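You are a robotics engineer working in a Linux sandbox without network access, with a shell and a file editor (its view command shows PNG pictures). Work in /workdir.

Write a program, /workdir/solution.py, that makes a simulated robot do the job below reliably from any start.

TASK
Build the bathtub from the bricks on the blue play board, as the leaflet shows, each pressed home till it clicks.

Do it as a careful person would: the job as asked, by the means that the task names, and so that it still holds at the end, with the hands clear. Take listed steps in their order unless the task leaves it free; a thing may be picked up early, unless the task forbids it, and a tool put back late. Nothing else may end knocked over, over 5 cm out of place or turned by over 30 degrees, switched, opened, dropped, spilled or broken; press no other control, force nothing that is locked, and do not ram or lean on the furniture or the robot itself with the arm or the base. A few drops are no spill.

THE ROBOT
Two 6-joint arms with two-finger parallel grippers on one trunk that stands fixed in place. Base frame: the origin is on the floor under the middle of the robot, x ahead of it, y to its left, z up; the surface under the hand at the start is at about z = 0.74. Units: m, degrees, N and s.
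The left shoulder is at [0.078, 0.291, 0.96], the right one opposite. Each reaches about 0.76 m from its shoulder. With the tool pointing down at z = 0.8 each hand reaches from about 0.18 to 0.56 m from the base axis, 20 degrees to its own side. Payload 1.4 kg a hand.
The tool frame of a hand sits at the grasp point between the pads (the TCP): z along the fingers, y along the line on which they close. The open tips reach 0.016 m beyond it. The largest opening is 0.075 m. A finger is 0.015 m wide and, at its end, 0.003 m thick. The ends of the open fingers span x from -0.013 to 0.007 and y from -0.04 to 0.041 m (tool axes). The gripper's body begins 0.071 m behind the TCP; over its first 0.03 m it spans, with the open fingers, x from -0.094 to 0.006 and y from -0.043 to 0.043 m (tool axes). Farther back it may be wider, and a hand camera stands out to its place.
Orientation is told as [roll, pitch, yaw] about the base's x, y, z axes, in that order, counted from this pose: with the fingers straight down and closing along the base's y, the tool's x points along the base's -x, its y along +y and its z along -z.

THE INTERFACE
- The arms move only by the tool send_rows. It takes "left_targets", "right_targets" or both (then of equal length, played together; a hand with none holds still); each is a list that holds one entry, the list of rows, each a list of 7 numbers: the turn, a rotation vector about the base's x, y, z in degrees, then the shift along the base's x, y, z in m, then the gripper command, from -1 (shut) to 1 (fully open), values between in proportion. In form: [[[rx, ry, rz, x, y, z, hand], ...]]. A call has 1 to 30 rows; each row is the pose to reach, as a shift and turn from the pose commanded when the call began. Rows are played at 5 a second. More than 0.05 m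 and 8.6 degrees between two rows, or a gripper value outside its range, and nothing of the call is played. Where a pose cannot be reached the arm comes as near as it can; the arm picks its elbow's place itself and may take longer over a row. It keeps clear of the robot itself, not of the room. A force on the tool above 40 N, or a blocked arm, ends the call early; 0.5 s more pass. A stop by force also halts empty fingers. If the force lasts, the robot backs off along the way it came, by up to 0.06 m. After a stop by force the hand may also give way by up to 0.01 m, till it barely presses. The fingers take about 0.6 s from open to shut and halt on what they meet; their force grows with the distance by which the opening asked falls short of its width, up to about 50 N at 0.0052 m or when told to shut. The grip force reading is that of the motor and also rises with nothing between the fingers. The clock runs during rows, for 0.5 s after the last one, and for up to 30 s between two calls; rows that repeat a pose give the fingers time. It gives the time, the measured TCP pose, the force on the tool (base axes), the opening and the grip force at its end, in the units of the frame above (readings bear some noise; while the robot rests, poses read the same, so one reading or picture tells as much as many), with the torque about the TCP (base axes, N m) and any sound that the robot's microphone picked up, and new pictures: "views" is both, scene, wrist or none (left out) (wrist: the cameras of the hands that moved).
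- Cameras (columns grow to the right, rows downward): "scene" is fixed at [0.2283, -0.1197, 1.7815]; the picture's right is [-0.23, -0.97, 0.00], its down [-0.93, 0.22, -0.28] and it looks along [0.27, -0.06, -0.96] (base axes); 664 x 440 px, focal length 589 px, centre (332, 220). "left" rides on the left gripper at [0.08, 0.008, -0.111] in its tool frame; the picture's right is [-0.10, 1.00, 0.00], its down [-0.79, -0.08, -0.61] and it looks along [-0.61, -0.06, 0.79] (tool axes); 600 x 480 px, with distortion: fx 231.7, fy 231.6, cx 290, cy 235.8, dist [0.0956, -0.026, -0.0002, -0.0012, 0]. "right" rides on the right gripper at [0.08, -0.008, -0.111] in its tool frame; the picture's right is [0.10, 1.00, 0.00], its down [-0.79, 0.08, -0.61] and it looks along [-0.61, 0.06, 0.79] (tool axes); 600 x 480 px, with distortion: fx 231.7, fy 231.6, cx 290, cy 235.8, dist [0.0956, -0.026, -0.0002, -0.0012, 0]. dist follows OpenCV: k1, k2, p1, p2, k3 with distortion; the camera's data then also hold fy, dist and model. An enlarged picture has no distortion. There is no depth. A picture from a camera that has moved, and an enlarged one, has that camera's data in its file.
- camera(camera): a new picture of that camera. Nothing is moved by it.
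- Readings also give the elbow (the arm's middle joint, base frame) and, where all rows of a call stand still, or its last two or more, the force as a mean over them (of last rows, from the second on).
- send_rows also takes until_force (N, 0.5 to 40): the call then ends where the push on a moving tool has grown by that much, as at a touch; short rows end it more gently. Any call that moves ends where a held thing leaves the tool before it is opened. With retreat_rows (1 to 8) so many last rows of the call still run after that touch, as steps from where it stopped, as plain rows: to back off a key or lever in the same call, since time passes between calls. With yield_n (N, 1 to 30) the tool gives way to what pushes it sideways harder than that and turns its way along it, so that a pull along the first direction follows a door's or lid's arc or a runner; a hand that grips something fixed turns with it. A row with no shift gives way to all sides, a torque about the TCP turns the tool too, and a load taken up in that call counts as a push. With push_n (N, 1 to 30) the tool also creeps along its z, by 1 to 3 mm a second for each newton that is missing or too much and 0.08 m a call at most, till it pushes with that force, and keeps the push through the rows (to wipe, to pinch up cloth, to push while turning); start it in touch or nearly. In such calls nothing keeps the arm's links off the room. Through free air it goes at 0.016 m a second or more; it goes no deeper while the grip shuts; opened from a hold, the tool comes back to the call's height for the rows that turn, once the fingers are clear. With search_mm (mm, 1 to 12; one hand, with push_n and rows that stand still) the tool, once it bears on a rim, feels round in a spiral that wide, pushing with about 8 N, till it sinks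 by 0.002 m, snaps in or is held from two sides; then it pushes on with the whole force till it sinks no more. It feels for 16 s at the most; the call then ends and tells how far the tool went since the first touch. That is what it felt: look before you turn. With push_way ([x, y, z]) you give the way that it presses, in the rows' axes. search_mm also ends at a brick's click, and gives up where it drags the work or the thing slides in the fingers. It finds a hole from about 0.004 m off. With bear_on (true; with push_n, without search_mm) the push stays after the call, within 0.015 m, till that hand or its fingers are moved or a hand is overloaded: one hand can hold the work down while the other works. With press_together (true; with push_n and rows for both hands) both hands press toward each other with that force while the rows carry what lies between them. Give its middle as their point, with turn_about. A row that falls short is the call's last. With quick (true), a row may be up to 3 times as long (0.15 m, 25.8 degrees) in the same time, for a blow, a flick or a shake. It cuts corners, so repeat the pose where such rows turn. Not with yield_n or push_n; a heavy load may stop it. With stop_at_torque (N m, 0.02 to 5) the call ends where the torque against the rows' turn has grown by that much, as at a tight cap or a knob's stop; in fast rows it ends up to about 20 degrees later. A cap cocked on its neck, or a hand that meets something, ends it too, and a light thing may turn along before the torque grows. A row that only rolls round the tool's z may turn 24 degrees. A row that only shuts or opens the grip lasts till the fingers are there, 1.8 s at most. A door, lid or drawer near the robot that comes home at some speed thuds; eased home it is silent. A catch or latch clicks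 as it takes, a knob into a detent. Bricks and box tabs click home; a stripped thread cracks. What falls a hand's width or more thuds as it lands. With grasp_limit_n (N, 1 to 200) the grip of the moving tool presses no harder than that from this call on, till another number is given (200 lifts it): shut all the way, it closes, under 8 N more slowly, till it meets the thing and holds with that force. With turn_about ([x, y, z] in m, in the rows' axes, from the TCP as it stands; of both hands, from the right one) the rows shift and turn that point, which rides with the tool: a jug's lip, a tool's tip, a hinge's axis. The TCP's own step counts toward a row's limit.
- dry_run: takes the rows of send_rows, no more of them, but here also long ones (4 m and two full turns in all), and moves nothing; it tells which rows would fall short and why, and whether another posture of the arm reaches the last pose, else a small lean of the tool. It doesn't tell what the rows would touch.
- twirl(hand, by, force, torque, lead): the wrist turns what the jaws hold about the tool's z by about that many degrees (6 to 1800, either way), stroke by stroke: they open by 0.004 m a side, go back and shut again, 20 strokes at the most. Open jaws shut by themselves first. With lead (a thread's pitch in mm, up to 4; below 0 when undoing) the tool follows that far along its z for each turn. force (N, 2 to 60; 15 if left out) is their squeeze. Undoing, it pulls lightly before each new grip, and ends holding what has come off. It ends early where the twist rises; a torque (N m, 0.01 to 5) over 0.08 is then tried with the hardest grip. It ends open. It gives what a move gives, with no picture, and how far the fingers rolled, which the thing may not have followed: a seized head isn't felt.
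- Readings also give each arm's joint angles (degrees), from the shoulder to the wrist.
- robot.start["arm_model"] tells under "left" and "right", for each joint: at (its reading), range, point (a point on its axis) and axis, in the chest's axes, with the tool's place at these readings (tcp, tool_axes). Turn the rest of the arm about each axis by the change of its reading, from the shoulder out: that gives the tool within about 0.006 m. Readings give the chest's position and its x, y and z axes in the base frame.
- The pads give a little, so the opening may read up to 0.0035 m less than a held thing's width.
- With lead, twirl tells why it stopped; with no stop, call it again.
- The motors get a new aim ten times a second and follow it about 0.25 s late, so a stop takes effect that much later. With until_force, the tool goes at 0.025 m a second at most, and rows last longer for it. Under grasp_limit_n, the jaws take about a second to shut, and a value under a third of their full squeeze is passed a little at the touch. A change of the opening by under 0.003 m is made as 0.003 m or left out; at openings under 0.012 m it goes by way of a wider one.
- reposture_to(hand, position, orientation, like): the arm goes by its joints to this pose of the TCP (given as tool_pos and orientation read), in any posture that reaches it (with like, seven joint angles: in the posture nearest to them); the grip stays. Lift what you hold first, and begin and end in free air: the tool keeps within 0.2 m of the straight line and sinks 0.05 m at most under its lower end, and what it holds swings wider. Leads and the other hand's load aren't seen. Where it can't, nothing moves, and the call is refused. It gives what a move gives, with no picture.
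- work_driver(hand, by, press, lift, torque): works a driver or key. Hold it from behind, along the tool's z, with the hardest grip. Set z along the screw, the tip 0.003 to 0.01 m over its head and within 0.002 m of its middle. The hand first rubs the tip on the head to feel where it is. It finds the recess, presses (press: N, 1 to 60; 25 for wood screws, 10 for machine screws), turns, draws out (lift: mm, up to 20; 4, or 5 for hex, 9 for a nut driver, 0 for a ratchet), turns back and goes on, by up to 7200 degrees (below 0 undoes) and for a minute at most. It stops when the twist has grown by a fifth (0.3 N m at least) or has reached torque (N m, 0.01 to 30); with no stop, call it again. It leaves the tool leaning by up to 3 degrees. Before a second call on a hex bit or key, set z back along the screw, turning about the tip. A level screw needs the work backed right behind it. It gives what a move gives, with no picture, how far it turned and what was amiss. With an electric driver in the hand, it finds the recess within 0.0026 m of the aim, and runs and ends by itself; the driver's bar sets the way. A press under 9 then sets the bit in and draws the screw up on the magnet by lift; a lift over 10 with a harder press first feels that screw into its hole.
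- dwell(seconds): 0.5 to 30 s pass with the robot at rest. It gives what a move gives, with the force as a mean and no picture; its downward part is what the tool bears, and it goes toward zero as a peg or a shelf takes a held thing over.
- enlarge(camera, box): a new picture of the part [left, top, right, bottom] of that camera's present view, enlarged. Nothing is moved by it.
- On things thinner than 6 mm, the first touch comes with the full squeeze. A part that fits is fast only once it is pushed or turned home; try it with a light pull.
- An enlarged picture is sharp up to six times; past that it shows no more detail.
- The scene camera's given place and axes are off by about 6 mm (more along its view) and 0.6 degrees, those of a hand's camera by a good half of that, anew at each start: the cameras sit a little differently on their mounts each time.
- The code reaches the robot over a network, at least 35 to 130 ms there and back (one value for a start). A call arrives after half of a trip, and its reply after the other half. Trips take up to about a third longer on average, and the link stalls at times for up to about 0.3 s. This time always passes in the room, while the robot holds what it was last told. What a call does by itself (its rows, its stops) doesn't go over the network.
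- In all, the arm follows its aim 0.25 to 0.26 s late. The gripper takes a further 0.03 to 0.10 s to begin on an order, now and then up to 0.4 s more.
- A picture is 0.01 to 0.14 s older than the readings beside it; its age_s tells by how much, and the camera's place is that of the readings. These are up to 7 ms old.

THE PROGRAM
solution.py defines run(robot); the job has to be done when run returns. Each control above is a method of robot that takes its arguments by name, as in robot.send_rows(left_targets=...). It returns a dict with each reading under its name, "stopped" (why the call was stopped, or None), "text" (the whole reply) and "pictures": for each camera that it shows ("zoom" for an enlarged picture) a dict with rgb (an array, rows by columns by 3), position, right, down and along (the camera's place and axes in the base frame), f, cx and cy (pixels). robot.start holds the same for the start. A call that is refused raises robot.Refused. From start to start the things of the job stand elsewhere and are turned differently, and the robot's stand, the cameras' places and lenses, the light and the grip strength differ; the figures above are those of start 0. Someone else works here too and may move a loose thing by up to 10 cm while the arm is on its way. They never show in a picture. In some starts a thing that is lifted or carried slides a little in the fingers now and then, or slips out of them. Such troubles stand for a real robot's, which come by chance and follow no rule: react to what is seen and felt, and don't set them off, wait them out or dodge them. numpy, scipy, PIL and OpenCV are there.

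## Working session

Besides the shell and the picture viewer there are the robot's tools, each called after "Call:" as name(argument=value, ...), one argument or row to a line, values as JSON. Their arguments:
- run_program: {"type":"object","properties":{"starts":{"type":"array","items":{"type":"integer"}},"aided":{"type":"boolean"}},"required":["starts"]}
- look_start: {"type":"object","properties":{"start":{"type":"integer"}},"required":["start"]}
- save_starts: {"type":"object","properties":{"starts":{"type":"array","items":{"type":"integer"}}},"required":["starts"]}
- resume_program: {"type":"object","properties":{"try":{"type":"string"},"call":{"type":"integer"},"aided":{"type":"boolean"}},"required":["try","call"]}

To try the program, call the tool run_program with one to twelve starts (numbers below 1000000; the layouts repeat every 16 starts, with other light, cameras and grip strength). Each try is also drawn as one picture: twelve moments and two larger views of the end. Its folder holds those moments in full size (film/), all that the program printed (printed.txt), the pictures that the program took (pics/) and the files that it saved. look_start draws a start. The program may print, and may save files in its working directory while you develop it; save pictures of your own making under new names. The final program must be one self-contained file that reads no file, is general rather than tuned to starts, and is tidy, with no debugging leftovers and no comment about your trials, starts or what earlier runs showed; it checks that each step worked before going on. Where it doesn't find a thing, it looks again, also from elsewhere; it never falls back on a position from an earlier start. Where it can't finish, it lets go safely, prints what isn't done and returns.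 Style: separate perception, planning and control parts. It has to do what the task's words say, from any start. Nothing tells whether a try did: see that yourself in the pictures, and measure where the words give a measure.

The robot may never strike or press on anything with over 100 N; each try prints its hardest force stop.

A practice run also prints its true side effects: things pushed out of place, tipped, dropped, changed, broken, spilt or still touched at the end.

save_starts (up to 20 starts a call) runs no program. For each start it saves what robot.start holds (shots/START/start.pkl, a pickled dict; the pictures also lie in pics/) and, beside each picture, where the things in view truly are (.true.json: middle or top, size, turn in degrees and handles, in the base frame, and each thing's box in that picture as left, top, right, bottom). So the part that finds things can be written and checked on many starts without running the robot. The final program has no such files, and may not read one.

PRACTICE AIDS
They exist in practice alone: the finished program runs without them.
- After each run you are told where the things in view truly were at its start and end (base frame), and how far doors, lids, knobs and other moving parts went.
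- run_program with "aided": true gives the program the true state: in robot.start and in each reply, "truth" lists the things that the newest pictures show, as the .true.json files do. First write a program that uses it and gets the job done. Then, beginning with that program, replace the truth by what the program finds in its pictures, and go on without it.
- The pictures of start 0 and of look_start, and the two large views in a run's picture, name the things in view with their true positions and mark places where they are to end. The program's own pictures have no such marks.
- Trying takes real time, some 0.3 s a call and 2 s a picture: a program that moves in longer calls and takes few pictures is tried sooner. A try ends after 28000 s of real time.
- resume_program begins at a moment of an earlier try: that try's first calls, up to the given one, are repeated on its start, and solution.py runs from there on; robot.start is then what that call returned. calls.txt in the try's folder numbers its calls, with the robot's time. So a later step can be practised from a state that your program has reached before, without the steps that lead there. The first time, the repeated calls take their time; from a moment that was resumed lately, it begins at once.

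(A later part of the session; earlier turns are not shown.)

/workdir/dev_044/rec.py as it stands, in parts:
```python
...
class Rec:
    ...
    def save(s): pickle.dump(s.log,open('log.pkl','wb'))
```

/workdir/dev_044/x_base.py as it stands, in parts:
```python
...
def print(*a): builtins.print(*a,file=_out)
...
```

Call:
run_program(
  starts=[123,124,125,126,127,128,129,130,131,132,133,134],
)

```text
start 123: the program ran to its end; ended at 1128 s after 905 calls; force stops 1, the hardest at 40 N; side effects: none; picture: runs/045_start123/film.png
truly, at the start (base frame, m): green base plate middle [0.524, -0.163, 0.753], turned -172.0 degrees; yellow two-by-four brick middle [0.639, 0.198, 0.759], turned -91.0 degrees; yellow two-by-four brick middle [0.464, 0.2, 0.759], turned -89.0 degrees; white two-by-eight building plate middle [0.463, -0.358, 0.753], turned -88.0 degrees; white two-by-eight building plate middle [0.523, 0.074, 0.753], turned 91.0 degrees; blue two-by-three building plate middle [0.544, -0.533, 0.753], turned -89.0 degrees; blue two-by-three building plate middle [0.632, -0.292, 0.753], turned -124.0 degrees; white one-by-six brick middle [0.464, -0.456, 0.759], turned -178.0 degrees; white one-by-six brick middle [0.632, 0.102, 0.759], turned -143.0 degrees; white one-by-four brick middle [0.634, -0.505, 0.759], turned -109.0 degrees; white one-by-four brick middle [0.459, -0.028, 0.759], turned -136.0 degrees; pink round brick middle [0.617, 0.018, 0.759], turned 80.0 degrees; brown one-by-four building plate middle [0.516, 0.198, 0.753], turned 88.0 degrees; purple one-by-two brick middle [0.596, -0.372, 0.759], turned -126.0 degrees; grey one-by-two brick middle [0.433, -0.514, 0.756], turned 45.0 degrees; red round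 brick middle [0.466, 0.036, 0.759], turned 15.0 degrees
truly, at the end (base frame, m): green base plate middle [0.473, -0.196, 0.753], turned 91.0 degrees; yellow two-by-four brick middle [0.474, -0.228, 0.766], turned -179.0 degrees; yellow two-by-four brick middle [0.472, -0.164, 0.766], turned 1.0 degrees; white two-by-eight building plate middle [0.457, -0.197, 0.778], turned 91.0 degrees; white two-by-eight building plate middle [0.489, -0.196, 0.778], turned 91.0 degrees; blue two-by-three building plate middle [0.474, -0.22, 0.785], turned -88.0 degrees; blue two-by-three building plate middle [0.473, -0.172, 0.785], turned -88.0 degrees; white one-by-six brick middle [0.497, -0.196, 0.791], turned 91.0 degrees; white one-by-six brick middle [0.449, -0.197, 0.791], turned 91.0 degrees; white one-by-four brick middle [0.475, -0.252, 0.791], turned 2.0 degrees; white one-by-four brick middle [0.472, -0.14, 0.791], turned 1.0 degrees; pink round brick middle [0.473, -0.18, 0.798], turned 1.0 degrees; brown one-by-four building plate middle [0.474, -0.22, 0.804], turned -179.0 degrees; purple one-by-two brick middle [0.474, -0.22, 0.817], turned 1.0 degrees; grey one-by-two brick middle [0.474, -0.252, 0.81], turned 2.0 degrees; red round brick middle [0.451, -0.253, 0.81], turned -136.0 degrees
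Looking again, because the yellow 2x4 brick slipped out.
The bathtub is built; every brick has clicked home.

start 124: the program ran to its end; ended at 965 s after 800 calls; force stops 1, the hardest at 40 N; side effects: none; picture: runs/045_start124/film.png
truly, at the start (base frame, m): green base plate middle [0.482, -0.245, 0.753], turned 77.0 degrees; yellow two-by-four brick middle [0.639, 0.148, 0.759], turned -91.0 degrees; yellow two-by-four brick middle [0.43, 0.071, 0.757], turned 142.0 degrees; white two-by-eight building plate middle [0.448, -0.414, 0.753], turned -99.0 degrees; white two-by-eight building plate middle [0.523, 0.024, 0.753], turned 91.0 degrees; blue two-by-three building plate middle [0.625, -0.568, 0.753], turned -11.0 degrees; blue two-by-three building plate middle [0.573, -0.375, 0.753], turned 111.0 degrees; white one-by-six brick middle [0.455, -0.589, 0.759], turned 15.0 degrees; white one-by-six brick middle [0.6, 0.02, 0.759], turned 92.0 degrees; white one-by-four brick middle [0.532, -0.507, 0.759], turned 139.0 degrees; white one-by-four brick middle [0.461, -0.014, 0.759], turned -83.0 degrees; pink round brick middle [0.579, -0.106, 0.759], turned 145.0 degrees; brown one-by-four building plate middle [0.516, 0.148, 0.753], turned 88.0 degrees; purple one-by-two brick middle [0.435, -0.534, 0.757], turned 30.0 degrees; grey one-by-two brick middle [0.624, -0.459, 0.759], turned 118.0 degrees; red round brick middle [0.513, -0.105, 0.759], turned 6.0 degrees
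truly, at the end (base frame, m): green base plate middle [0.487, -0.24, 0.753], turned 90.0 degrees; yellow two-by-four brick middle [0.487, -0.272, 0.766], turned -180.0 degrees; yellow two-by-four brick middle [0.487, -0.208, 0.766], turned -180.0 degrees; white two-by-eight building plate middle [0.471, -0.24, 0.778], turned 90.0 degrees; white two-by-eight building plate middle [0.503, -0.24, 0.778], turned 90.0 degrees; blue two-by-three building plate middle [0.487, -0.264, 0.785], turned -90.0 degrees; blue two-by-three building plate middle [0.487, -0.216, 0.785], turned 90.0 degrees; white one-by-six brick middle [0.511, -0.24, 0.791], turned -90.0 degrees; white one-by-six brick middle [0.463, -0.24, 0.791], turned -90.0 degrees; white one-by-four brick middle [0.487, -0.296, 0.791], turned -180.0 degrees; white one-by-four brick middle [0.487, -0.184, 0.791], turned -180.0 degrees; pink round brick middle [0.487, -0.224, 0.798], turned -180.0 degrees; brown one-by-four building plate middle [0.487, -0.264, 0.804], turned -180.0 degrees; purple one-by-two brick middle [0.487, -0.264, 0.817], turned 0.0 degrees; grey one-by-two brick middle [0.487, -0.297, 0.83], turned 0.0 degrees; red round brick middle [0.463, -0.297, 0.81], turned -53.0 degrees
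Looking again, because the fingers did not close on the white 1x6 brick.
Looking again, because the blue 1x1 round brick has slid in the fingers.
The bathtub is built; every brick has clicked home.

start 125: the program ran to its end; ended at 940 s after 820 calls; force stops 0; side effects: none; picture: runs/045_start125/film.png
truly, at the start (base frame, m): green base plate middle [0.448, -0.236, 0.753], turned 38.0 degrees; yellow two-by-four brick middle [0.639, 0.098, 0.759], turned -91.0 degrees; yellow two-by-four brick middle [0.472, 0.082, 0.759], turned -94.0 degrees; white two-by-eight building plate middle [0.461, -0.424, 0.753], turned -90.0 degrees; white two-by-eight building plate middle [0.523, -0.026, 0.753], turned 91.0 degrees; blue two-by-three building plate middle [0.454, -0.58, 0.753], turned 34.0 degrees; blue two-by-three building plate middle [0.552, -0.384, 0.753], turned -90.0 degrees; white one-by-six brick middle [0.615, -0.422, 0.759], turned 74.0 degrees; white one-by-six brick middle [0.642, -0.041, 0.759], turned 111.0 degrees; white one-by-four brick middle [0.6, -0.571, 0.759], turned 12.0 degrees; white one-by-four brick middle [0.471, -0.047, 0.759], turned 59.0 degrees; pink round brick middle [0.643, -0.139, 0.759], turned 72.0 degrees; brown one-by-four building plate middle [0.516, 0.098, 0.753], turned 88.0 degrees; purple one-by-two brick middle [0.525, -0.466, 0.759], turned -68.0 degrees; grey one-by-two brick middle [0.447, -0.638, 0.759], turned 135.0 degrees; red round brick middle [0.507, -0.128, 0.759], turned -83.0 degrees
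truly, at the end (base frame, m): green base plate middle [0.478, -0.24, 0.753], turned 90.0 degrees; yellow two-by-four brick middle [0.478, -0.272, 0.766], turned 180.0 degrees; yellow two-by-four brick middle [0.478, -0.208, 0.766], turned 0.0 degrees; white two-by-eight building plate middle [0.462, -0.24, 0.778], turned 90.0 degrees; white two-by-eight building plate middle [0.494, -0.24, 0.778], turned 90.0 degrees; blue two-by-three building plate middle [0.478, -0.216, 0.785], turned 90.0 degrees; blue two-by-three building plate middle [0.478, -0.264, 0.785], turned 90.0 degrees; white one-by-six brick middle [0.502, -0.24, 0.791], turned -90.0 degrees; white one-by-six brick middle [0.454, -0.24, 0.791], turned -90.0 degrees; white one-by-four brick middle [0.478, -0.296, 0.791], turned 0.0 degrees; white one-by-four brick middle [0.478, -0.184, 0.791], turned 0.0 degrees; pink round brick middle [0.478, -0.224, 0.798], turned 90.0 degrees; brown one-by-four building plate middle [0.478, -0.264, 0.804], turned 180.0 degrees; purple one-by-two brick middle [0.478, -0.264, 0.817], turned 0.0 degrees; grey one-by-two brick middle [0.478, -0.296, 0.83], turned 0.0 degrees; red round brick middle [0.454, -0.296, 0.81], turned -71.0 degrees
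The bathtub is built; every brick has clicked home.

start 126: the program ran to its end; ended at 1013 s after 832 calls; force stops 1, the hardest at 40 N; side effects: none; picture: runs/045_start126/film.png
truly, at the start (base frame, m): green base plate middle [0.472, -0.141, 0.753], turned 84.0 degrees; yellow two-by-four brick middle [0.62, 0.261, 0.759], turned -5.0 degrees; yellow two-by-four brick middle [0.464, 0.25, 0.759], turned -89.0 degrees; white two-by-eight building plate middle [0.463, -0.308, 0.753], turned -88.0 degrees; white two-by-eight building plate middle [0.523, 0.124, 0.753], turned 91.0 degrees; blue two-by-three building plate middle [0.469, -0.455, 0.753], turned -174.0 degrees; blue two-by-three building plate middle [0.581, -0.266, 0.753], turned 93.0 degrees; white one-by-six brick middle [0.514, -0.353, 0.759], turned 90.0 degrees; white one-by-six brick middle [0.573, 0.129, 0.759], turned -91.0 degrees; white one-by-four brick middle [0.616, -0.4, 0.759], turned -11.0 degrees; white one-by-four brick middle [0.433, 0.126, 0.757], turned -10.0 degrees; pink round brick middle [0.603, 0.003, 0.759], turned 110.0 degrees; brown one-by-four building plate middle [0.433, 0.048, 0.751], turned 166.0 degrees; purple one-by-two brick middle [0.643, -0.337, 0.759], turned 59.0 degrees; grey one-by-two brick middle [0.622, -0.451, 0.759], turned -74.0 degrees; red round brick middle [0.563, 0.255, 0.759], turned 53.0 degrees
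truly, at the end (base frame, m): green base plate middle [0.484, -0.204, 0.753], turned 89.0 degrees; yellow two-by-four brick middle [0.484, -0.236, 0.766], turned -1.0 degrees; yellow two-by-four brick middle [0.484, -0.172, 0.766], turned 179.0 degrees; white two-by-eight building plate middle [0.468, -0.204, 0.778], turned -91.0 degrees; white two-by-eight building plate middle [0.5, -0.204, 0.778], turned 89.0 degrees; blue two-by-three building plate middle [0.484, -0.18, 0.785], turned -91.0 degrees; blue two-by-three building plate middle [0.484, -0.228, 0.785], turned 89.0 degrees; white one-by-six brick middle [0.508, -0.204, 0.791], turned 89.0 degrees; white one-by-six brick middle [0.46, -0.203, 0.791], turned -91.0 degrees; white one-by-four brick middle [0.485, -0.148, 0.791], turned -1.0 degrees; white one-by-four brick middle [0.484, -0.26, 0.791], turned -1.0 degrees; pink round brick middle [0.484, -0.188, 0.798], turned 89.0 degrees; brown one-by-four building plate middle [0.484, -0.228, 0.804], turned 179.0 degrees; purple one-by-two brick middle [0.484, -0.228, 0.817], turned 180.0 degrees; grey one-by-two brick middle [0.484, -0.26, 0.81], turned 179.0 degrees; red round brick middle [0.46, -0.259, 0.81], turned 40.0 degrees
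Looking again, because the right arm stopped in row 15 (right hand): the held thing left the tool.
The bathtub is built; every brick has clicked home.

start 127: the program ran to its end; ended at 1115 s after 853 calls; force stops 1, the hardest at 40 N; side effects: none; picture: runs/045_start127/film.png
truly, at the start (base frame, m): green base plate middle [0.534, -0.182, 0.753], turned 9.0 degrees; yellow two-by-four brick middle [0.641, 0.162, 0.759], turned -90.0 degrees; yellow two-by-four brick middle [0.463, -0.076, 0.759], turned -12.0 degrees; white two-by-eight building plate middle [0.47, -0.396, 0.753], turned -87.0 degrees; white two-by-eight building plate middle [0.606, -0.057, 0.753], turned -178.0 degrees; blue two-by-three building plate middle [0.556, -0.519, 0.753], turned -91.0 degrees; blue two-by-three building plate middle [0.605, -0.337, 0.753], turned 118.0 degrees; white one-by-six brick middle [0.528, -0.398, 0.759], turned 68.0 degrees; white one-by-six brick middle [0.457, 0.054, 0.759], turned -152.0 degrees; white one-by-four brick middle [0.634, -0.559, 0.759], turned -75.0 degrees; white one-by-four brick middle [0.432, 0.129, 0.757], turned -158.0 degrees; pink round brick middle [0.629, 0.002, 0.759], turned -48.0 degrees; brown one-by-four building plate middle [0.517, 0.161, 0.753], turned 89.0 degrees; purple one-by-two brick middle [0.637, -0.49, 0.759], turned -39.0 degrees; grey one-by-two brick middle [0.47, -0.495, 0.759], turned -74.0 degrees; red round brick middle [0.589, 0.11, 0.759], turned -105.0 degrees
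truly, at the end (base frame, m): green base plate middle [0.485, -0.195, 0.753], turned -86.0 degrees; yellow two-by-four brick middle [0.487, -0.227, 0.766], turned -176.0 degrees; yellow two-by-four brick middle [0.482, -0.163, 0.766], turned 4.0 degrees; white two-by-eight building plate middle [0.469, -0.196, 0.778], turned 94.0 degrees; white two-by-eight building plate middle [0.501, -0.194, 0.778], turned -86.0 degrees; blue two-by-three building plate middle [0.486, -0.219, 0.785], turned -86.0 degrees; blue two-by-three building plate middle [0.483, -0.171, 0.785], turned 94.0 degrees; white one-by-six brick middle [0.509, -0.193, 0.791], turned -86.0 degrees; white one-by-six brick middle [0.461, -0.196, 0.791], turned -86.0 degrees; white one-by-four brick middle [0.488, -0.251, 0.791], turned 4.0 degrees; white one-by-four brick middle [0.481, -0.139, 0.791], turned -176.0 degrees; pink round brick middle [0.484, -0.179, 0.798], turned -86.0 degrees; brown one-by-four building plate middle [0.486, -0.219, 0.804], turned -176.0 degrees; purple one-by-two brick middle [0.486, -0.219, 0.817], turned 4.0 degrees; grey one-by-two brick middle [0.488, -0.251, 0.81], turned 4.0 degrees; red round brick middle [0.464, -0.252, 0.81], turned -68.0 degrees
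Looking again, because the yellow 2x4 brick is not where it was.
Looking again, because no grasp leads on toward setting the brown 1x4 plate.
Looking again, because the right arm stopped in row 4 (right hand): the held thing left the tool.
The bathtub is built; every brick has clicked home.

start 128: the program ran to its end; ended at 942 s after 784 calls; force stops 1, the hardest at 40 N; side effects: none; picture: runs/045_start128/film.png
truly, at the start (base frame, m): green base plate middle [0.455, -0.21, 0.753], turned -44.0 degrees; yellow two-by-four brick middle [0.478, -0.082, 0.759], turned -160.0 degrees; yellow two-by-four brick middle [0.464, 0.15, 0.759], turned -89.0 degrees; white two-by-eight building plate middle [0.463, -0.408, 0.753], turned -88.0 degrees; white two-by-eight building plate middle [0.523, 0.024, 0.753], turned 91.0 degrees; blue two-by-three building plate middle [0.485, -0.542, 0.753], turned 78.0 degrees; blue two-by-three building plate middle [0.54, -0.354, 0.753], turned 165.0 degrees; white one-by-six brick middle [0.514, -0.453, 0.759], turned 90.0 degrees; white one-by-six brick middle [0.573, 0.029, 0.759], turned -91.0 degrees; white one-by-four brick middle [0.602, -0.543, 0.759], turned 77.0 degrees; white one-by-four brick middle [0.474, 0.039, 0.759], turned 102.0 degrees; pink round brick middle [0.595, -0.082, 0.759], turned 48.0 degrees; brown one-by-four building plate middle [0.531, 0.133, 0.753], turned 70.0 degrees; purple one-by-two brick middle [0.43, -0.557, 0.756], turned -18.0 degrees; grey one-by-two brick middle [0.464, -0.599, 0.759], turned -14.0 degrees; red round brick middle [0.631, 0.055, 0.759], turned -1.0 degrees
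truly, at the end (base frame, m): green base plate middle [0.484, -0.215, 0.753], turned 90.0 degrees; yellow two-by-four brick middle [0.484, -0.183, 0.766], turned -180.0 degrees; yellow two-by-four brick middle [0.484, -0.247, 0.766], turned 0.0 degrees; white two-by-eight building plate middle [0.468, -0.215, 0.778], turned 90.0 degrees; white two-by-eight building plate middle [0.5, -0.215, 0.778], turned 90.0 degrees; blue two-by-three building plate middle [0.484, -0.239, 0.785], turned 90.0 degrees; blue two-by-three building plate middle [0.484, -0.191, 0.785], turned 90.0 degrees; white one-by-six brick middle [0.508, -0.215, 0.791], turned 90.0 degrees; white one-by-six brick middle [0.46, -0.215, 0.791], turned 90.0 degrees; white one-by-four brick middle [0.484, -0.271, 0.791], turned -180.0 degrees; white one-by-four brick middle [0.484, -0.159, 0.791], turned 0.0 degrees; pink round brick middle [0.484, -0.199, 0.798], turned 90.0 degrees; brown one-by-four building plate middle [0.484, -0.239, 0.804], turned 0.0 degrees; purple one-by-two brick middle [0.484, -0.239, 0.817], turned 0.0 degrees; grey one-by-two brick middle [0.484, -0.272, 0.83], turned -180.0 degrees; red round brick middle [0.46, -0.272, 0.81], turned -59.0 degrees
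Looking again, because the right arm stopped in row 6 (right hand): the held thing left the tool.
Looking again, because the right arm stopped in row 4 (right hand): the held thing left the tool.
The bathtub is built; every brick has clicked home.

start 129: the program ran to its end; ended at 1053 s after 813 calls; force stops 0; side effects: none; picture: runs/045_start129/film.png
truly, at the start (base frame, m): green base plate middle [0.5, -0.173, 0.753], turned -1.0 degrees; yellow two-by-four brick middle [0.639, 0.148, 0.759], turned -91.0 degrees; yellow two-by-four brick middle [0.464, 0.15, 0.759], turned -89.0 degrees; white two-by-eight building plate middle [0.446, -0.429, 0.753], turned -169.0 degrees; white two-by-eight building plate middle [0.523, 0.024, 0.753], turned 91.0 degrees; blue two-by-three building plate middle [0.643, -0.526, 0.753], turned -147.0 degrees; blue two-by-three building plate middle [0.479, -0.532, 0.753], turned 3.0 degrees; white one-by-six brick middle [0.642, -0.351, 0.759], turned 47.0 degrees; white one-by-six brick middle [0.611, 0.005, 0.759], turned -19.0 degrees; white one-by-four brick middle [0.42, -0.602, 0.748], turned -97.0 degrees; white one-by-four brick middle [0.438, 0.077, 0.758], turned -35.0 degrees; pink round brick middle [0.628, -0.093, 0.759], turned -64.0 degrees; brown one-by-four building plate middle [0.516, 0.148, 0.753], turned 88.0 degrees; purple one-by-two brick middle [0.54, -0.35, 0.759], turned -11.0 degrees; grey one-by-two brick middle [0.532, -0.542, 0.759], turned 66.0 degrees; red round brick middle [0.588, 0.06, 0.759], turned -96.0 degrees
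truly, at the end (base frame, m): green base plate middle [0.481, -0.222, 0.753], turned -94.0 degrees; yellow two-by-four brick middle [0.479, -0.253, 0.766], turned 176.0 degrees; yellow two-by-four brick middle [0.483, -0.19, 0.766], turned -4.0 degrees; white two-by-eight building plate middle [0.465, -0.22, 0.778], turned -94.0 degrees; white two-by-eight building plate middle [0.497, -0.223, 0.778], turned 86.0 degrees; blue two-by-three building plate middle [0.479, -0.245, 0.785], turned -94.0 degrees; blue two-by-three building plate middle [0.482, -0.198, 0.785], turned 86.0 degrees; white one-by-six brick middle [0.505, -0.223, 0.791], turned -94.0 degrees; white one-by-six brick middle [0.457, -0.22, 0.791], turned 86.0 degrees; white one-by-four brick middle [0.477, -0.277, 0.791], turned 176.0 degrees; white one-by-four brick middle [0.484, -0.166, 0.791], turned -4.0 degrees; pink round brick middle [0.482, -0.206, 0.798], turned -4.0 degrees; brown one-by-four building plate middle [0.479, -0.245, 0.804], turned 176.0 degrees; purple one-by-two brick middle [0.479, -0.245, 0.817], turned -4.0 degrees; grey one-by-two brick middle [0.477, -0.277, 0.83], turned 176.0 degrees; red round brick middle [0.453, -0.276, 0.81], turned -155.0 degrees
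Looking again, because the right arm stopped in row 4 (right hand): the held thing left the tool.
Looking again, because no grasp leads on toward setting the brown 1x4 plate.
The bathtub is built; every brick has clicked home.

start 130: the program ran to its end; ended at 1006 s after 819 calls; force stops 0; side effects: none; picture: runs/045_start130/film.png
truly, at the start (base frame, m): green base plate middle [0.553, -0.166, 0.753], turned 177.0 degrees; yellow two-by-four brick middle [0.639, 0.248, 0.759], turned -91.0 degrees; yellow two-by-four brick middle [0.464, 0.25, 0.759], turned -89.0 degrees; white two-by-eight building plate middle [0.463, -0.308, 0.753], turned -88.0 degrees; white two-by-eight building plate middle [0.523, 0.124, 0.753], turned 91.0 degrees; blue two-by-three building plate middle [0.548, -0.488, 0.753], turned 103.0 degrees; blue two-by-three building plate middle [0.635, -0.27, 0.753], turned 103.0 degrees; white one-by-six brick middle [0.64, -0.439, 0.759], turned 61.0 degrees; white one-by-six brick middle [0.434, 0.124, 0.758], turned -28.0 degrees; white one-by-four brick middle [0.572, -0.412, 0.759], turned -89.0 degrees; white one-by-four brick middle [0.636, 0.014, 0.759], turned 85.0 degrees; pink round brick middle [0.493, 0.02, 0.759], turned 58.0 degrees; brown one-by-four building plate middle [0.51, 0.233, 0.753], turned 95.0 degrees; purple one-by-two brick middle [0.523, -0.299, 0.759], turned 58.0 degrees; grey one-by-two brick middle [0.492, -0.503, 0.759], turned -22.0 degrees; red round brick middle [0.622, 0.162, 0.759], turned -74.0 degrees
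truly, at the end (base frame, m): green base plate middle [0.486, -0.182, 0.753], turned 91.0 degrees; yellow two-by-four brick middle [0.486, -0.214, 0.766], turned -179.0 degrees; yellow two-by-four brick middle [0.485, -0.15, 0.766], turned -179.0 degrees; white two-by-eight building plate middle [0.47, -0.183, 0.778], turned -89.0 degrees; white two-by-eight building plate middle [0.502, -0.182, 0.778], turned 91.0 degrees; blue two-by-three building plate middle [0.486, -0.206, 0.785], turned -89.0 degrees; blue two-by-three building plate middle [0.485, -0.158, 0.785], turned 91.0 degrees; white one-by-six brick middle [0.509, -0.182, 0.791], turned -89.0 degrees; white one-by-six brick middle [0.462, -0.183, 0.791], turned -89.0 degrees; white one-by-four brick middle [0.484, -0.126, 0.791], turned -179.0 degrees; white one-by-four brick middle [0.487, -0.238, 0.791], turned 1.0 degrees; pink round brick middle [0.485, -0.166, 0.798], turned -89.0 degrees; brown one-by-four building plate middle [0.486, -0.206, 0.804], turned -179.0 degrees; purple one-by-two brick middle [0.486, -0.206, 0.817], turned 1.0 degrees; grey one-by-two brick middle [0.487, -0.238, 0.81], turned 1.0 degrees; red round brick middle [0.463, -0.239, 0.81], turned -148.0 degrees
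The bathtub is built; every brick has clicked home.

start 131: the program ran to its end; ended at 1012 s after 811 calls; force stops 0; side effects: none; picture: runs/045_start131/film.png
truly, at the start (base frame, m): green base plate middle [0.446, -0.147, 0.753], turned -78.0 degrees; yellow two-by-four brick middle [0.625, 0.213, 0.759], turned 84.0 degrees; yellow two-by-four brick middle [0.494, 0.243, 0.759], turned -26.0 degrees; white two-by-eight building plate middle [0.432, -0.328, 0.752], turned -136.0 degrees; white two-by-eight building plate middle [0.473, 0.065, 0.753], turned 14.0 degrees; blue two-by-three building plate middle [0.588, -0.457, 0.753], turned -15.0 degrees; blue two-by-three building plate middle [0.592, -0.276, 0.753], turned -88.0 degrees; white one-by-six brick middle [0.52, -0.398, 0.759], turned 99.0 degrees; white one-by-six brick middle [0.564, 0.128, 0.759], turned -90.0 degrees; white one-by-four brick middle [0.64, -0.362, 0.759], turned -66.0 degrees; white one-by-four brick middle [0.448, 0.152, 0.759], turned -91.0 degrees; pink round brick middle [0.583, 0.017, 0.759], turned 128.0 degrees; brown one-by-four building plate middle [0.51, 0.169, 0.753], turned -127.0 degrees; purple one-by-two brick middle [0.458, -0.499, 0.759], turned -89.0 degrees; grey one-by-two brick middle [0.582, -0.346, 0.759], turned -143.0 degrees; red round brick middle [0.631, 0.09, 0.759], turned -105.0 degrees
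truly, at the end (base frame, m): green base plate middle [0.485, -0.166, 0.753], turned 88.0 degrees; yellow two-by-four brick middle [0.486, -0.134, 0.766], turned -2.0 degrees; yellow two-by-four brick middle [0.484, -0.198, 0.766], turned -2.0 degrees; white two-by-eight building plate middle [0.469, -0.165, 0.778], turned -92.0 degrees; white two-by-eight building plate middle [0.501, -0.166, 0.778], turned -92.0 degrees; blue two-by-three building plate middle [0.484, -0.19, 0.785], turned 88.0 degrees; blue two-by-three building plate middle [0.486, -0.142, 0.785], turned -92.0 degrees; white one-by-six brick middle [0.509, -0.167, 0.791], turned 88.0 degrees; white one-by-six brick middle [0.461, -0.165, 0.791], turned -92.0 degrees; white one-by-four brick middle [0.487, -0.11, 0.791], turned -2.0 degrees; white one-by-four brick middle [0.483, -0.222, 0.791], turned -2.0 degrees; pink round brick middle [0.485, -0.15, 0.798], turned 88.0 degrees; brown one-by-four building plate middle [0.484, -0.19, 0.804], turned 178.0 degrees; purple one-by-two brick middle [0.484, -0.19, 0.817], turned -2.0 degrees; grey one-by-two brick middle [0.483, -0.222, 0.81], turned 178.0 degrees; red round brick middle [0.459, -0.221, 0.81], turned -165.0 degrees
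The bathtub is built; every brick has clicked home.

start 132: the program ran to its end; ended at 870 s after 731 calls; force stops 0; side effects: none; picture: runs/045_start132/film.png
truly, at the start (base frame, m): green base plate middle [0.507, -0.221, 0.753], turned 91.0 degrees; yellow two-by-four brick middle [0.449, -0.017, 0.759], turned 98.0 degrees; yellow two-by-four brick middle [0.464, 0.15, 0.759], turned -89.0 degrees; white two-by-eight building plate middle [0.435, -0.401, 0.752], turned 53.0 degrees; white two-by-eight building plate middle [0.523, 0.024, 0.753], turned 91.0 degrees; blue two-by-three building plate middle [0.595, -0.6, 0.753], turned -168.0 degrees; blue two-by-three building plate middle [0.619, -0.341, 0.753], turned -156.0 degrees; white one-by-six brick middle [0.514, -0.453, 0.759], turned 90.0 degrees; white one-by-six brick middle [0.639, -0.029, 0.759], turned 108.0 degrees; white one-by-four brick middle [0.558, -0.479, 0.759], turned -69.0 degrees; white one-by-four brick middle [0.493, -0.095, 0.759], turned -91.0 degrees; pink round brick middle [0.578, 0.018, 0.759], turned -168.0 degrees; brown one-by-four building plate middle [0.516, 0.148, 0.753], turned 88.0 degrees; purple one-by-two brick middle [0.616, -0.481, 0.759], turned 46.0 degrees; grey one-by-two brick middle [0.476, -0.606, 0.759], turned -72.0 degrees; red round brick middle [0.592, -0.059, 0.759], turned 72.0 degrees
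truly, at the end (base frame, m): green base plate middle [0.503, -0.221, 0.753], turned 91.0 degrees; yellow two-by-four brick middle [0.502, -0.189, 0.766], turned 1.0 degrees; yellow two-by-four brick middle [0.503, -0.253, 0.766], turned 1.0 degrees; white two-by-eight building plate middle [0.487, -0.221, 0.778], turned 91.0 degrees; white two-by-eight building plate middle [0.519, -0.221, 0.778], turned 91.0 degrees; blue two-by-three building plate middle [0.503, -0.245, 0.785], turned -89.0 degrees; blue two-by-three building plate middle [0.502, -0.197, 0.785], turned 91.0 degrees; white one-by-six brick middle [0.527, -0.221, 0.791], turned 91.0 degrees; white one-by-six brick middle [0.479, -0.222, 0.791], turned 91.0 degrees; white one-by-four brick middle [0.504, -0.277, 0.791], turned 1.0 degrees; white one-by-four brick middle [0.502, -0.165, 0.791], turned -179.0 degrees; pink round brick middle [0.502, -0.205, 0.798], turned -179.0 degrees; brown one-by-four building plate middle [0.503, -0.245, 0.804], turned -179.0 degrees; purple one-by-two brick middle [0.503, -0.245, 0.817], turned -179.0 degrees; grey one-by-two brick middle [0.504, -0.277, 0.83], turned -179.0 degrees; red round brick middle [0.48, -0.278, 0.81], turned 71.0 degrees
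The bathtub is built; every brick has clicked home.

start 133: the program ran to its end; ended at 1075 s after 858 calls; force stops 0; side effects: none; picture: runs/045_start133/film.png
truly, at the start (base frame, m): green base plate middle [0.558, -0.147, 0.753], turned 84.0 degrees; yellow two-by-four brick middle [0.639, 0.248, 0.759], turned -91.0 degrees; yellow two-by-four brick middle [0.447, 0.233, 0.759], turned 44.0 degrees; white two-by-eight building plate middle [0.463, -0.308, 0.753], turned -88.0 degrees; white two-by-eight building plate middle [0.523, 0.124, 0.753], turned 91.0 degrees; blue two-by-three building plate middle [0.511, -0.48, 0.753], turned 43.0 degrees; blue two-by-three building plate middle [0.629, -0.474, 0.753], turned 150.0 degrees; white one-by-six brick middle [0.514, -0.353, 0.759], turned 90.0 degrees; white one-by-six brick middle [0.42, 0.128, 0.748], turned 95.0 degrees; white one-by-four brick middle [0.432, -0.456, 0.757], turned 163.0 degrees; white one-by-four brick middle [0.45, 0.04, 0.759], turned -166.0 degrees; pink round brick middle [0.605, 0.015, 0.759], turned -180.0 degrees; brown one-by-four building plate middle [0.547, 0.218, 0.753], turned 8.0 degrees; purple one-by-two brick middle [0.625, -0.368, 0.759], turned 132.0 degrees; grey one-by-two brick middle [0.599, -0.297, 0.759], turned -33.0 degrees; red round brick middle [0.603, 0.175, 0.759], turned -173.0 degrees
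truly, at the end (base frame, m): green base plate middle [0.487, -0.201, 0.753], turned 87.0 degrees; yellow two-by-four brick middle [0.486, -0.233, 0.766], turned 177.0 degrees; yellow two-by-four brick middle [0.489, -0.169, 0.766], turned -3.0 degrees; white two-by-eight building plate middle [0.471, -0.2, 0.778], turned -93.0 degrees; white two-by-eight building plate middle [0.503, -0.201, 0.778], turned 87.0 degrees; blue two-by-three building plate middle [0.488, -0.177, 0.785], turned -93.0 degrees; blue two-by-three building plate middle [0.486, -0.225, 0.785], turned -93.0 degrees; white one-by-six brick middle [0.511, -0.202, 0.791], turned 87.0 degrees; white one-by-six brick middle [0.463, -0.2, 0.791], turned 87.0 degrees; white one-by-four brick middle [0.49, -0.145, 0.791], turned 177.0 degrees; white one-by-four brick middle [0.484, -0.257, 0.791], turned 177.0 degrees; pink round brick middle [0.488, -0.185, 0.798], turned 87.0 degrees; brown one-by-four building plate middle [0.486, -0.225, 0.804], turned -3.0 degrees; purple one-by-two brick middle [0.486, -0.225, 0.817], turned 177.0 degrees; grey one-by-two brick middle [0.484, -0.257, 0.81], turned -3.0 degrees; red round brick middle [0.46, -0.256, 0.81], turned 127.0 degrees
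Looking again, because the white 1x6 brick is not where it was.
The bathtub is built; every brick has clicked home.

start 134: the program ran to its end; ended at 985 s after 788 calls; force stops 2, the hardest at 40 N; side effects: none; picture: runs/045_start134/film.png
truly, at the start (base frame, m): green base plate middle [0.446, -0.262, 0.753], turned -1.0 degrees; yellow two-by-four brick middle [0.639, 0.148, 0.759], turned -91.0 degrees; yellow two-by-four brick middle [0.435, 0.14, 0.757], turned 85.0 degrees; white two-by-eight building plate middle [0.447, -0.407, 0.753], turned -104.0 degrees; white two-by-eight building plate middle [0.523, 0.024, 0.753], turned 91.0 degrees; blue two-by-three building plate middle [0.632, -0.544, 0.753], turned 173.0 degrees; blue two-by-three building plate middle [0.464, -0.556, 0.753], turned -58.0 degrees; white one-by-six brick middle [0.514, -0.453, 0.759], turned 90.0 degrees; white one-by-six brick middle [0.573, 0.029, 0.759], turned -91.0 degrees; white one-by-four brick middle [0.588, -0.426, 0.759], turned -60.0 degrees; white one-by-four brick middle [0.437, -0.046, 0.758], turned 59.0 degrees; pink round brick middle [0.448, 0.022, 0.759], turned 114.0 degrees; brown one-by-four building plate middle [0.608, 0.042, 0.753], turned -91.0 degrees; purple one-by-two brick middle [0.553, -0.574, 0.759], turned -158.0 degrees; grey one-by-two brick middle [0.643, -0.366, 0.759], turned -105.0 degrees; red round brick middle [0.483, 0.101, 0.759], turned -179.0 degrees
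truly, at the end (base frame, m): green base plate middle [0.485, -0.248, 0.753], turned 92.0 degrees; yellow two-by-four brick middle [0.487, -0.279, 0.766], turned -178.0 degrees; yellow two-by-four brick middle [0.484, -0.216, 0.766], turned 2.0 degrees; white two-by-eight building plate middle [0.469, -0.248, 0.778], turned 92.0 degrees; white two-by-eight building plate middle [0.501, -0.247, 0.778], turned 92.0 degrees; blue two-by-three building plate middle [0.486, -0.271, 0.785], turned 92.0 degrees; blue two-by-three building plate middle [0.484, -0.224, 0.785], turned -88.0 degrees; white one-by-six brick middle [0.509, -0.247, 0.791], turned 92.0 degrees; white one-by-six brick middle [0.461, -0.248, 0.791], turned 92.0 degrees; white one-by-four brick middle [0.487, -0.303, 0.791], turned 2.0 degrees; white one-by-four brick middle [0.483, -0.192, 0.791], turned 2.0 degrees; pink round brick middle [0.485, -0.232, 0.798], turned 92.0 degrees; brown one-by-four building plate middle [0.486, -0.272, 0.804], turned -178.0 degrees; purple one-by-two brick middle [0.486, -0.272, 0.817], turned 2.0 degrees; grey one-by-two brick middle [0.487, -0.304, 0.81], turned -178.0 degrees; red round brick middle [0.464, -0.304, 0.81], turned 180.0 degrees
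Looking again, because the pink 2x2 round brick is not where it was.
The bathtub is built; every brick has clicked home.
```

```bash
cd /workdir; cat /tmp/ends.py; python /tmp/ends.py 045; ls runs/045_start123 runs/045_start123/film; ls runs/045_start123/pics | tail -5
```

```text
import sys,glob
from PIL import Image, ImageDraw
ds=sorted(glob.glob(f'/workdir/runs/{sys.argv[1]}_start*'),key=lambda d:int(d.split('start')[-1]))
M=Image.new('RGB',(4*400,3*400))
for i,d in enumerate(ds):
    im=Image.open(d+'/film.png').convert('RGB').crop((1040,415,1220,595)).resize((400,400),Image.LANCZOS)
    ImageDraw.Draw(im).text((4,4),d.split('/')[-1],fill='yellow')
    M.paste(im,(i%4*400,i//4*400))
M.save('/tmp/ends.jpg',quality=90)
runs/045_start123:
calls.txt
film
film.png
pics
printed.txt
solution.py

runs/045_start123/film:
00_0s.png
01_45s.png
02_92s.png
03_133s.png
04_192s.png
05_287s.png
06_354s.png
07_492s.png
08_679s.png
09_839s.png
10_981s.png
11_1128s.png
952_zoom.png
954_zoom.json
954_zoom.png
956_zoom.json
956_zoom.png
```

View /tmp/ends.jpg

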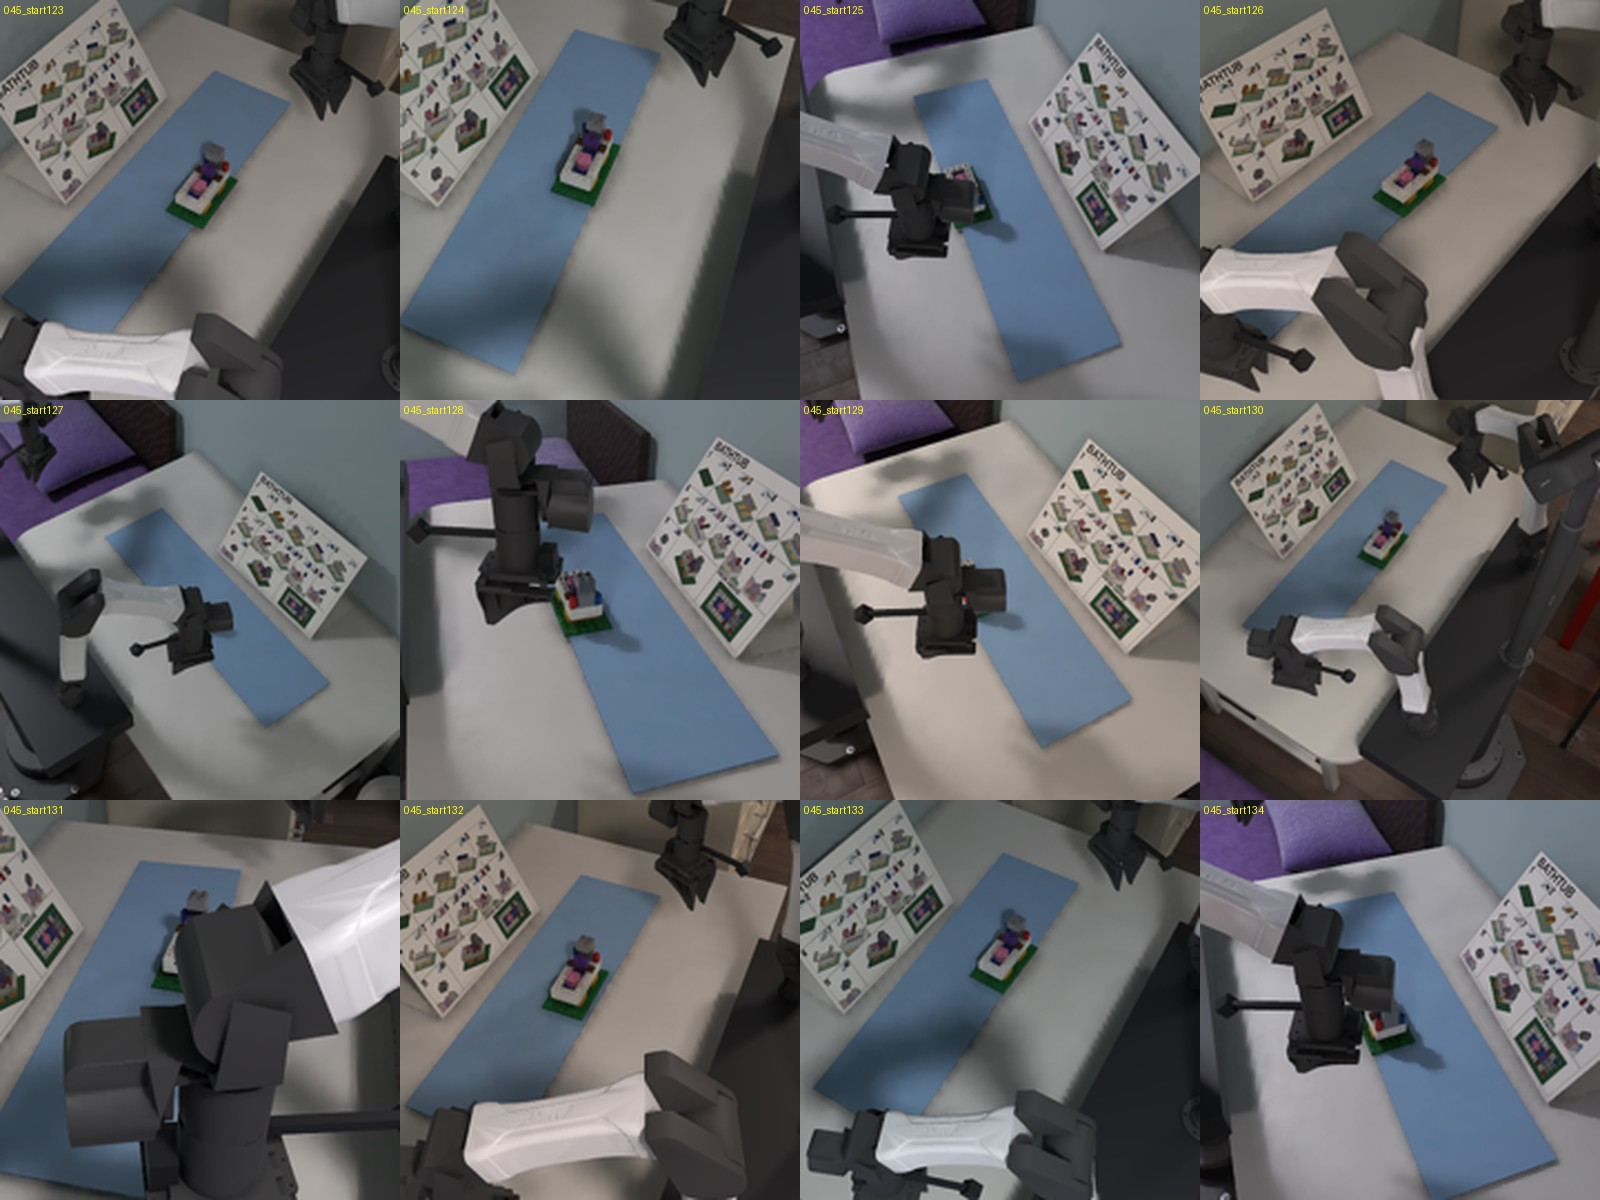

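```bash
cd /workdir; python - <<'E'
import glob,os
from PIL import Image, ImageDraw
ds=sorted(glob.glob('/workdir/runs/045_start*'),key=lambda d:int(d.split('start')[-1]))
M=Image.new('RGB',(4*420,3*350))
for i,d in enumerate(ds):
    fs=sorted(glob.glob(d+'/pics/*_zoom.png'),key=lambda p:int(os.path.basename(p).split('_')[0]))
    im=Image.open(fs[-1]).convert('RGB'); im=im.point(lambda v:int(255*(v/255)**.7)); im.thumbnail((420,350))
    ImageDraw.Draw(im).text((4,4),d.split('/')[-1]+' '+os.path.basename(fs[-1]),fill='yellow')
    M.paste(im,(i%4*420,i//4*350))
M.save('/tmp/last.jpg',quality=90)
E
cmp solution.py runs/045_start123/solution.py && echo same; grep -n "#" solution.py | head -40
```

```text
same
20:# =============================================================================
21:# Geometry (millimetres and degrees; a pose is a 4 x 4 matrix)
22:# =============================================================================
103:# =============================================================================
104:# The bricks and the leaflet
105:# =============================================================================
205:# =============================================================================
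206:# Perception: fitting the edges of known shapes to pictures
207:# =============================================================================
525:# A finger in the tool's frame; y counts outward from its pad.
599:# =============================================================================
600:# Perception: finding bricks and the board from above
601:# =============================================================================
1317:# =============================================================================
1318:# Planning: reach, clearance, grasps and routes
1319:# =============================================================================
1951:# =============================================================================
1952:# Control: one arm with its gripper and its camera
1953:# =============================================================================
2178:# =============================================================================
2179:# Control: the job
2180:# =============================================================================
```

View /tmp/last.jpg

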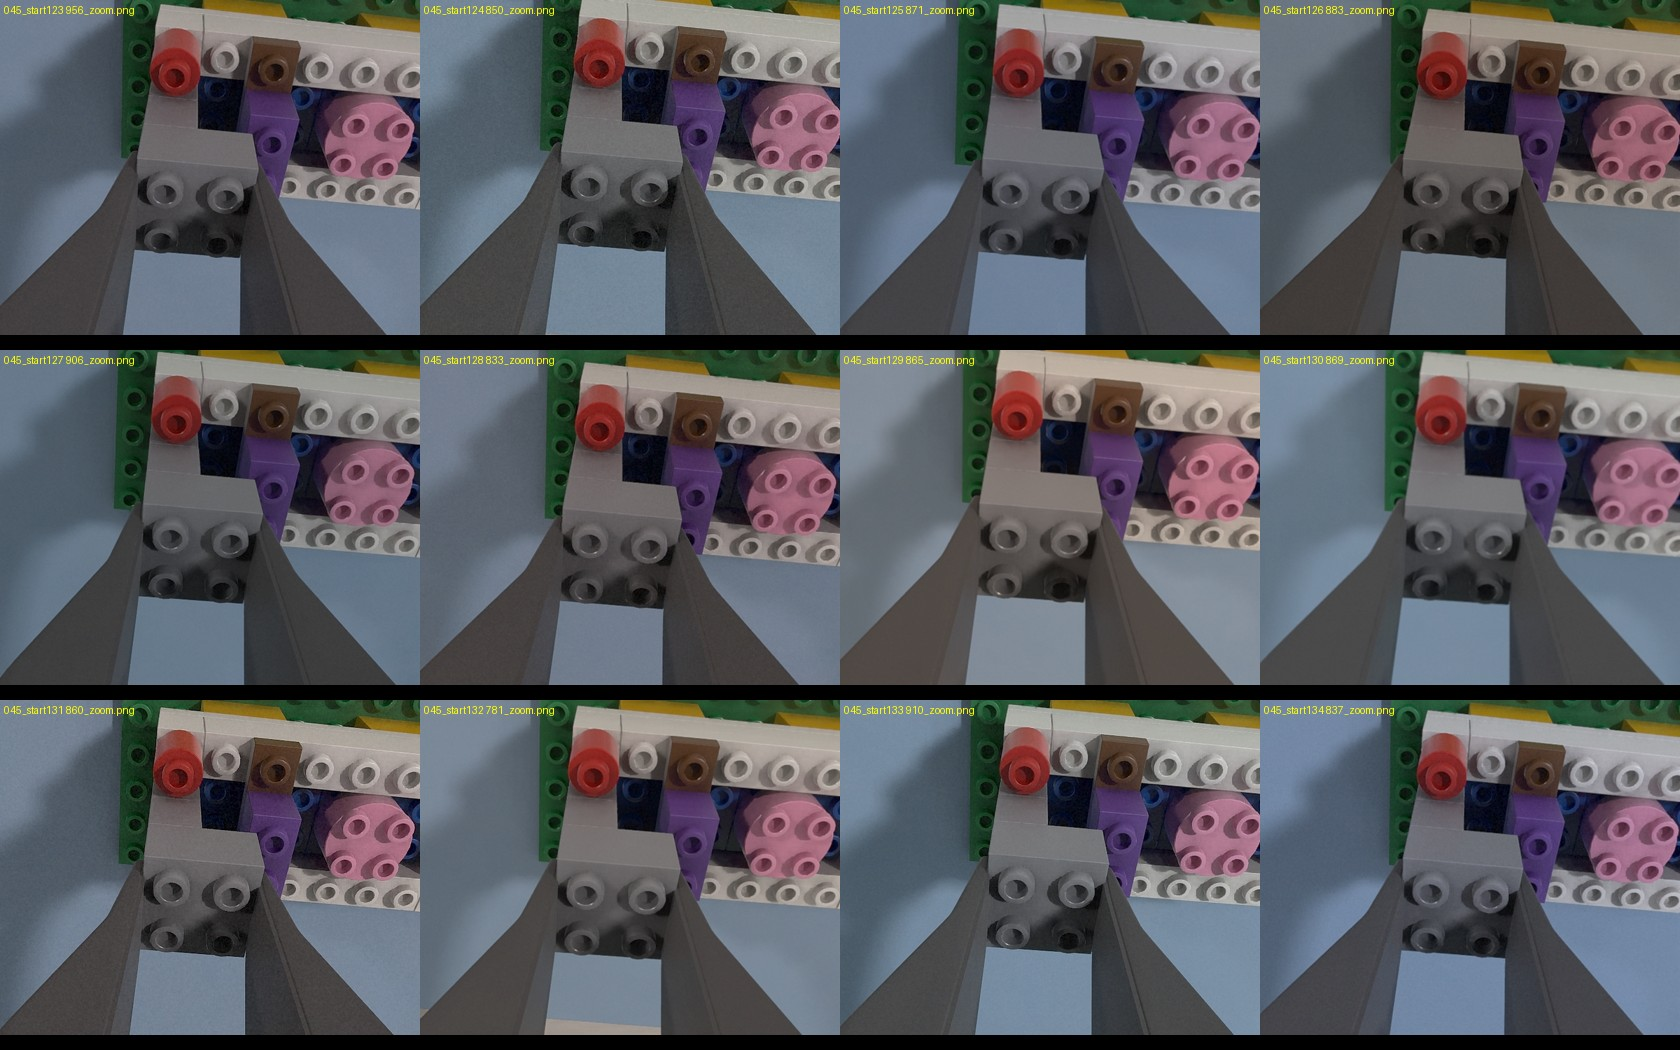

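```bash
cd /workdir; tail -8 runs/045_start127/calls.txt | cut -c1-220; python - <<'E'
import glob,os,json,numpy as np,cv2
from PIL import Image, ImageDraw
ds=sorted(glob.glob('/workdir/runs/045_start*'),key=lambda d:int(d.split('start')[-1]))
M=Image.new('RGB',(4*420,3*350))
for i,d in enumerate(ds):
    fs=sorted(glob.glob(d+'/pics/*_zoom.png'),key=lambda p:int(os.path.basename(p).split('_')[0]))[-45:]
    best=None
    for f in fs:
        a=np.array(Image.open(f).convert('RGB')).astype(float)+5
        red=((a[...,0]>2.2*a[...,1])&(a[...,0]>2.2*a[...,2])&(a[...,0]>50)).mean()
        pink=((a[...,0]>1.35*a[...,1])&(a[...,2]>1.1*a[...,1])&(a[...,0]>a[...,2])&(a[...,0]>70)).mean()
        blue=((a[...,2]>2.2*a[...,0])&(a[...,2]>50)).mean()
        s=blue*(red>.002)*(pink>.002)
        if best is None or s>best[0]: best=(s,f)
    im=Image.open(best[1]).convert('RGB'); im=im.point(lambda v:int(255*(v/255)**.7)); im.thumbnail((420,350))
    ImageDraw.Draw(im).text((4,4),d.split('/')[-1]+' '+os.path.basename(best[1]),fill='yellow')
    M.paste(im,(i%4*420,i//4*350))
M.save('/tmp/blue.jpg',quality=90)
M=Image.new('RGB',(4*420,3*320))
for i,d in enumerate(ds):
    f=sorted(glob.glob(d+'/film/11_*'))[0]; im=Image.open(f).convert('RGB'); 
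    if i==0: print(im.size)
    im.thumbnail((420,320)); M.paste(im,(i%4*420,i//4*320))
M.save('/tmp/f11.jpg',quality=90)
E
```

```text
846 1105.0 s send_rows
847 1105.2 s enlarge
848 1107.6 s send_rows
849 1107.8 s enlarge
850 1109.4 s send_rows
851 1110.8 s send_rows
852 1112.3 s send_rows
853 1115.2 s send_rows
(640, 400)
```

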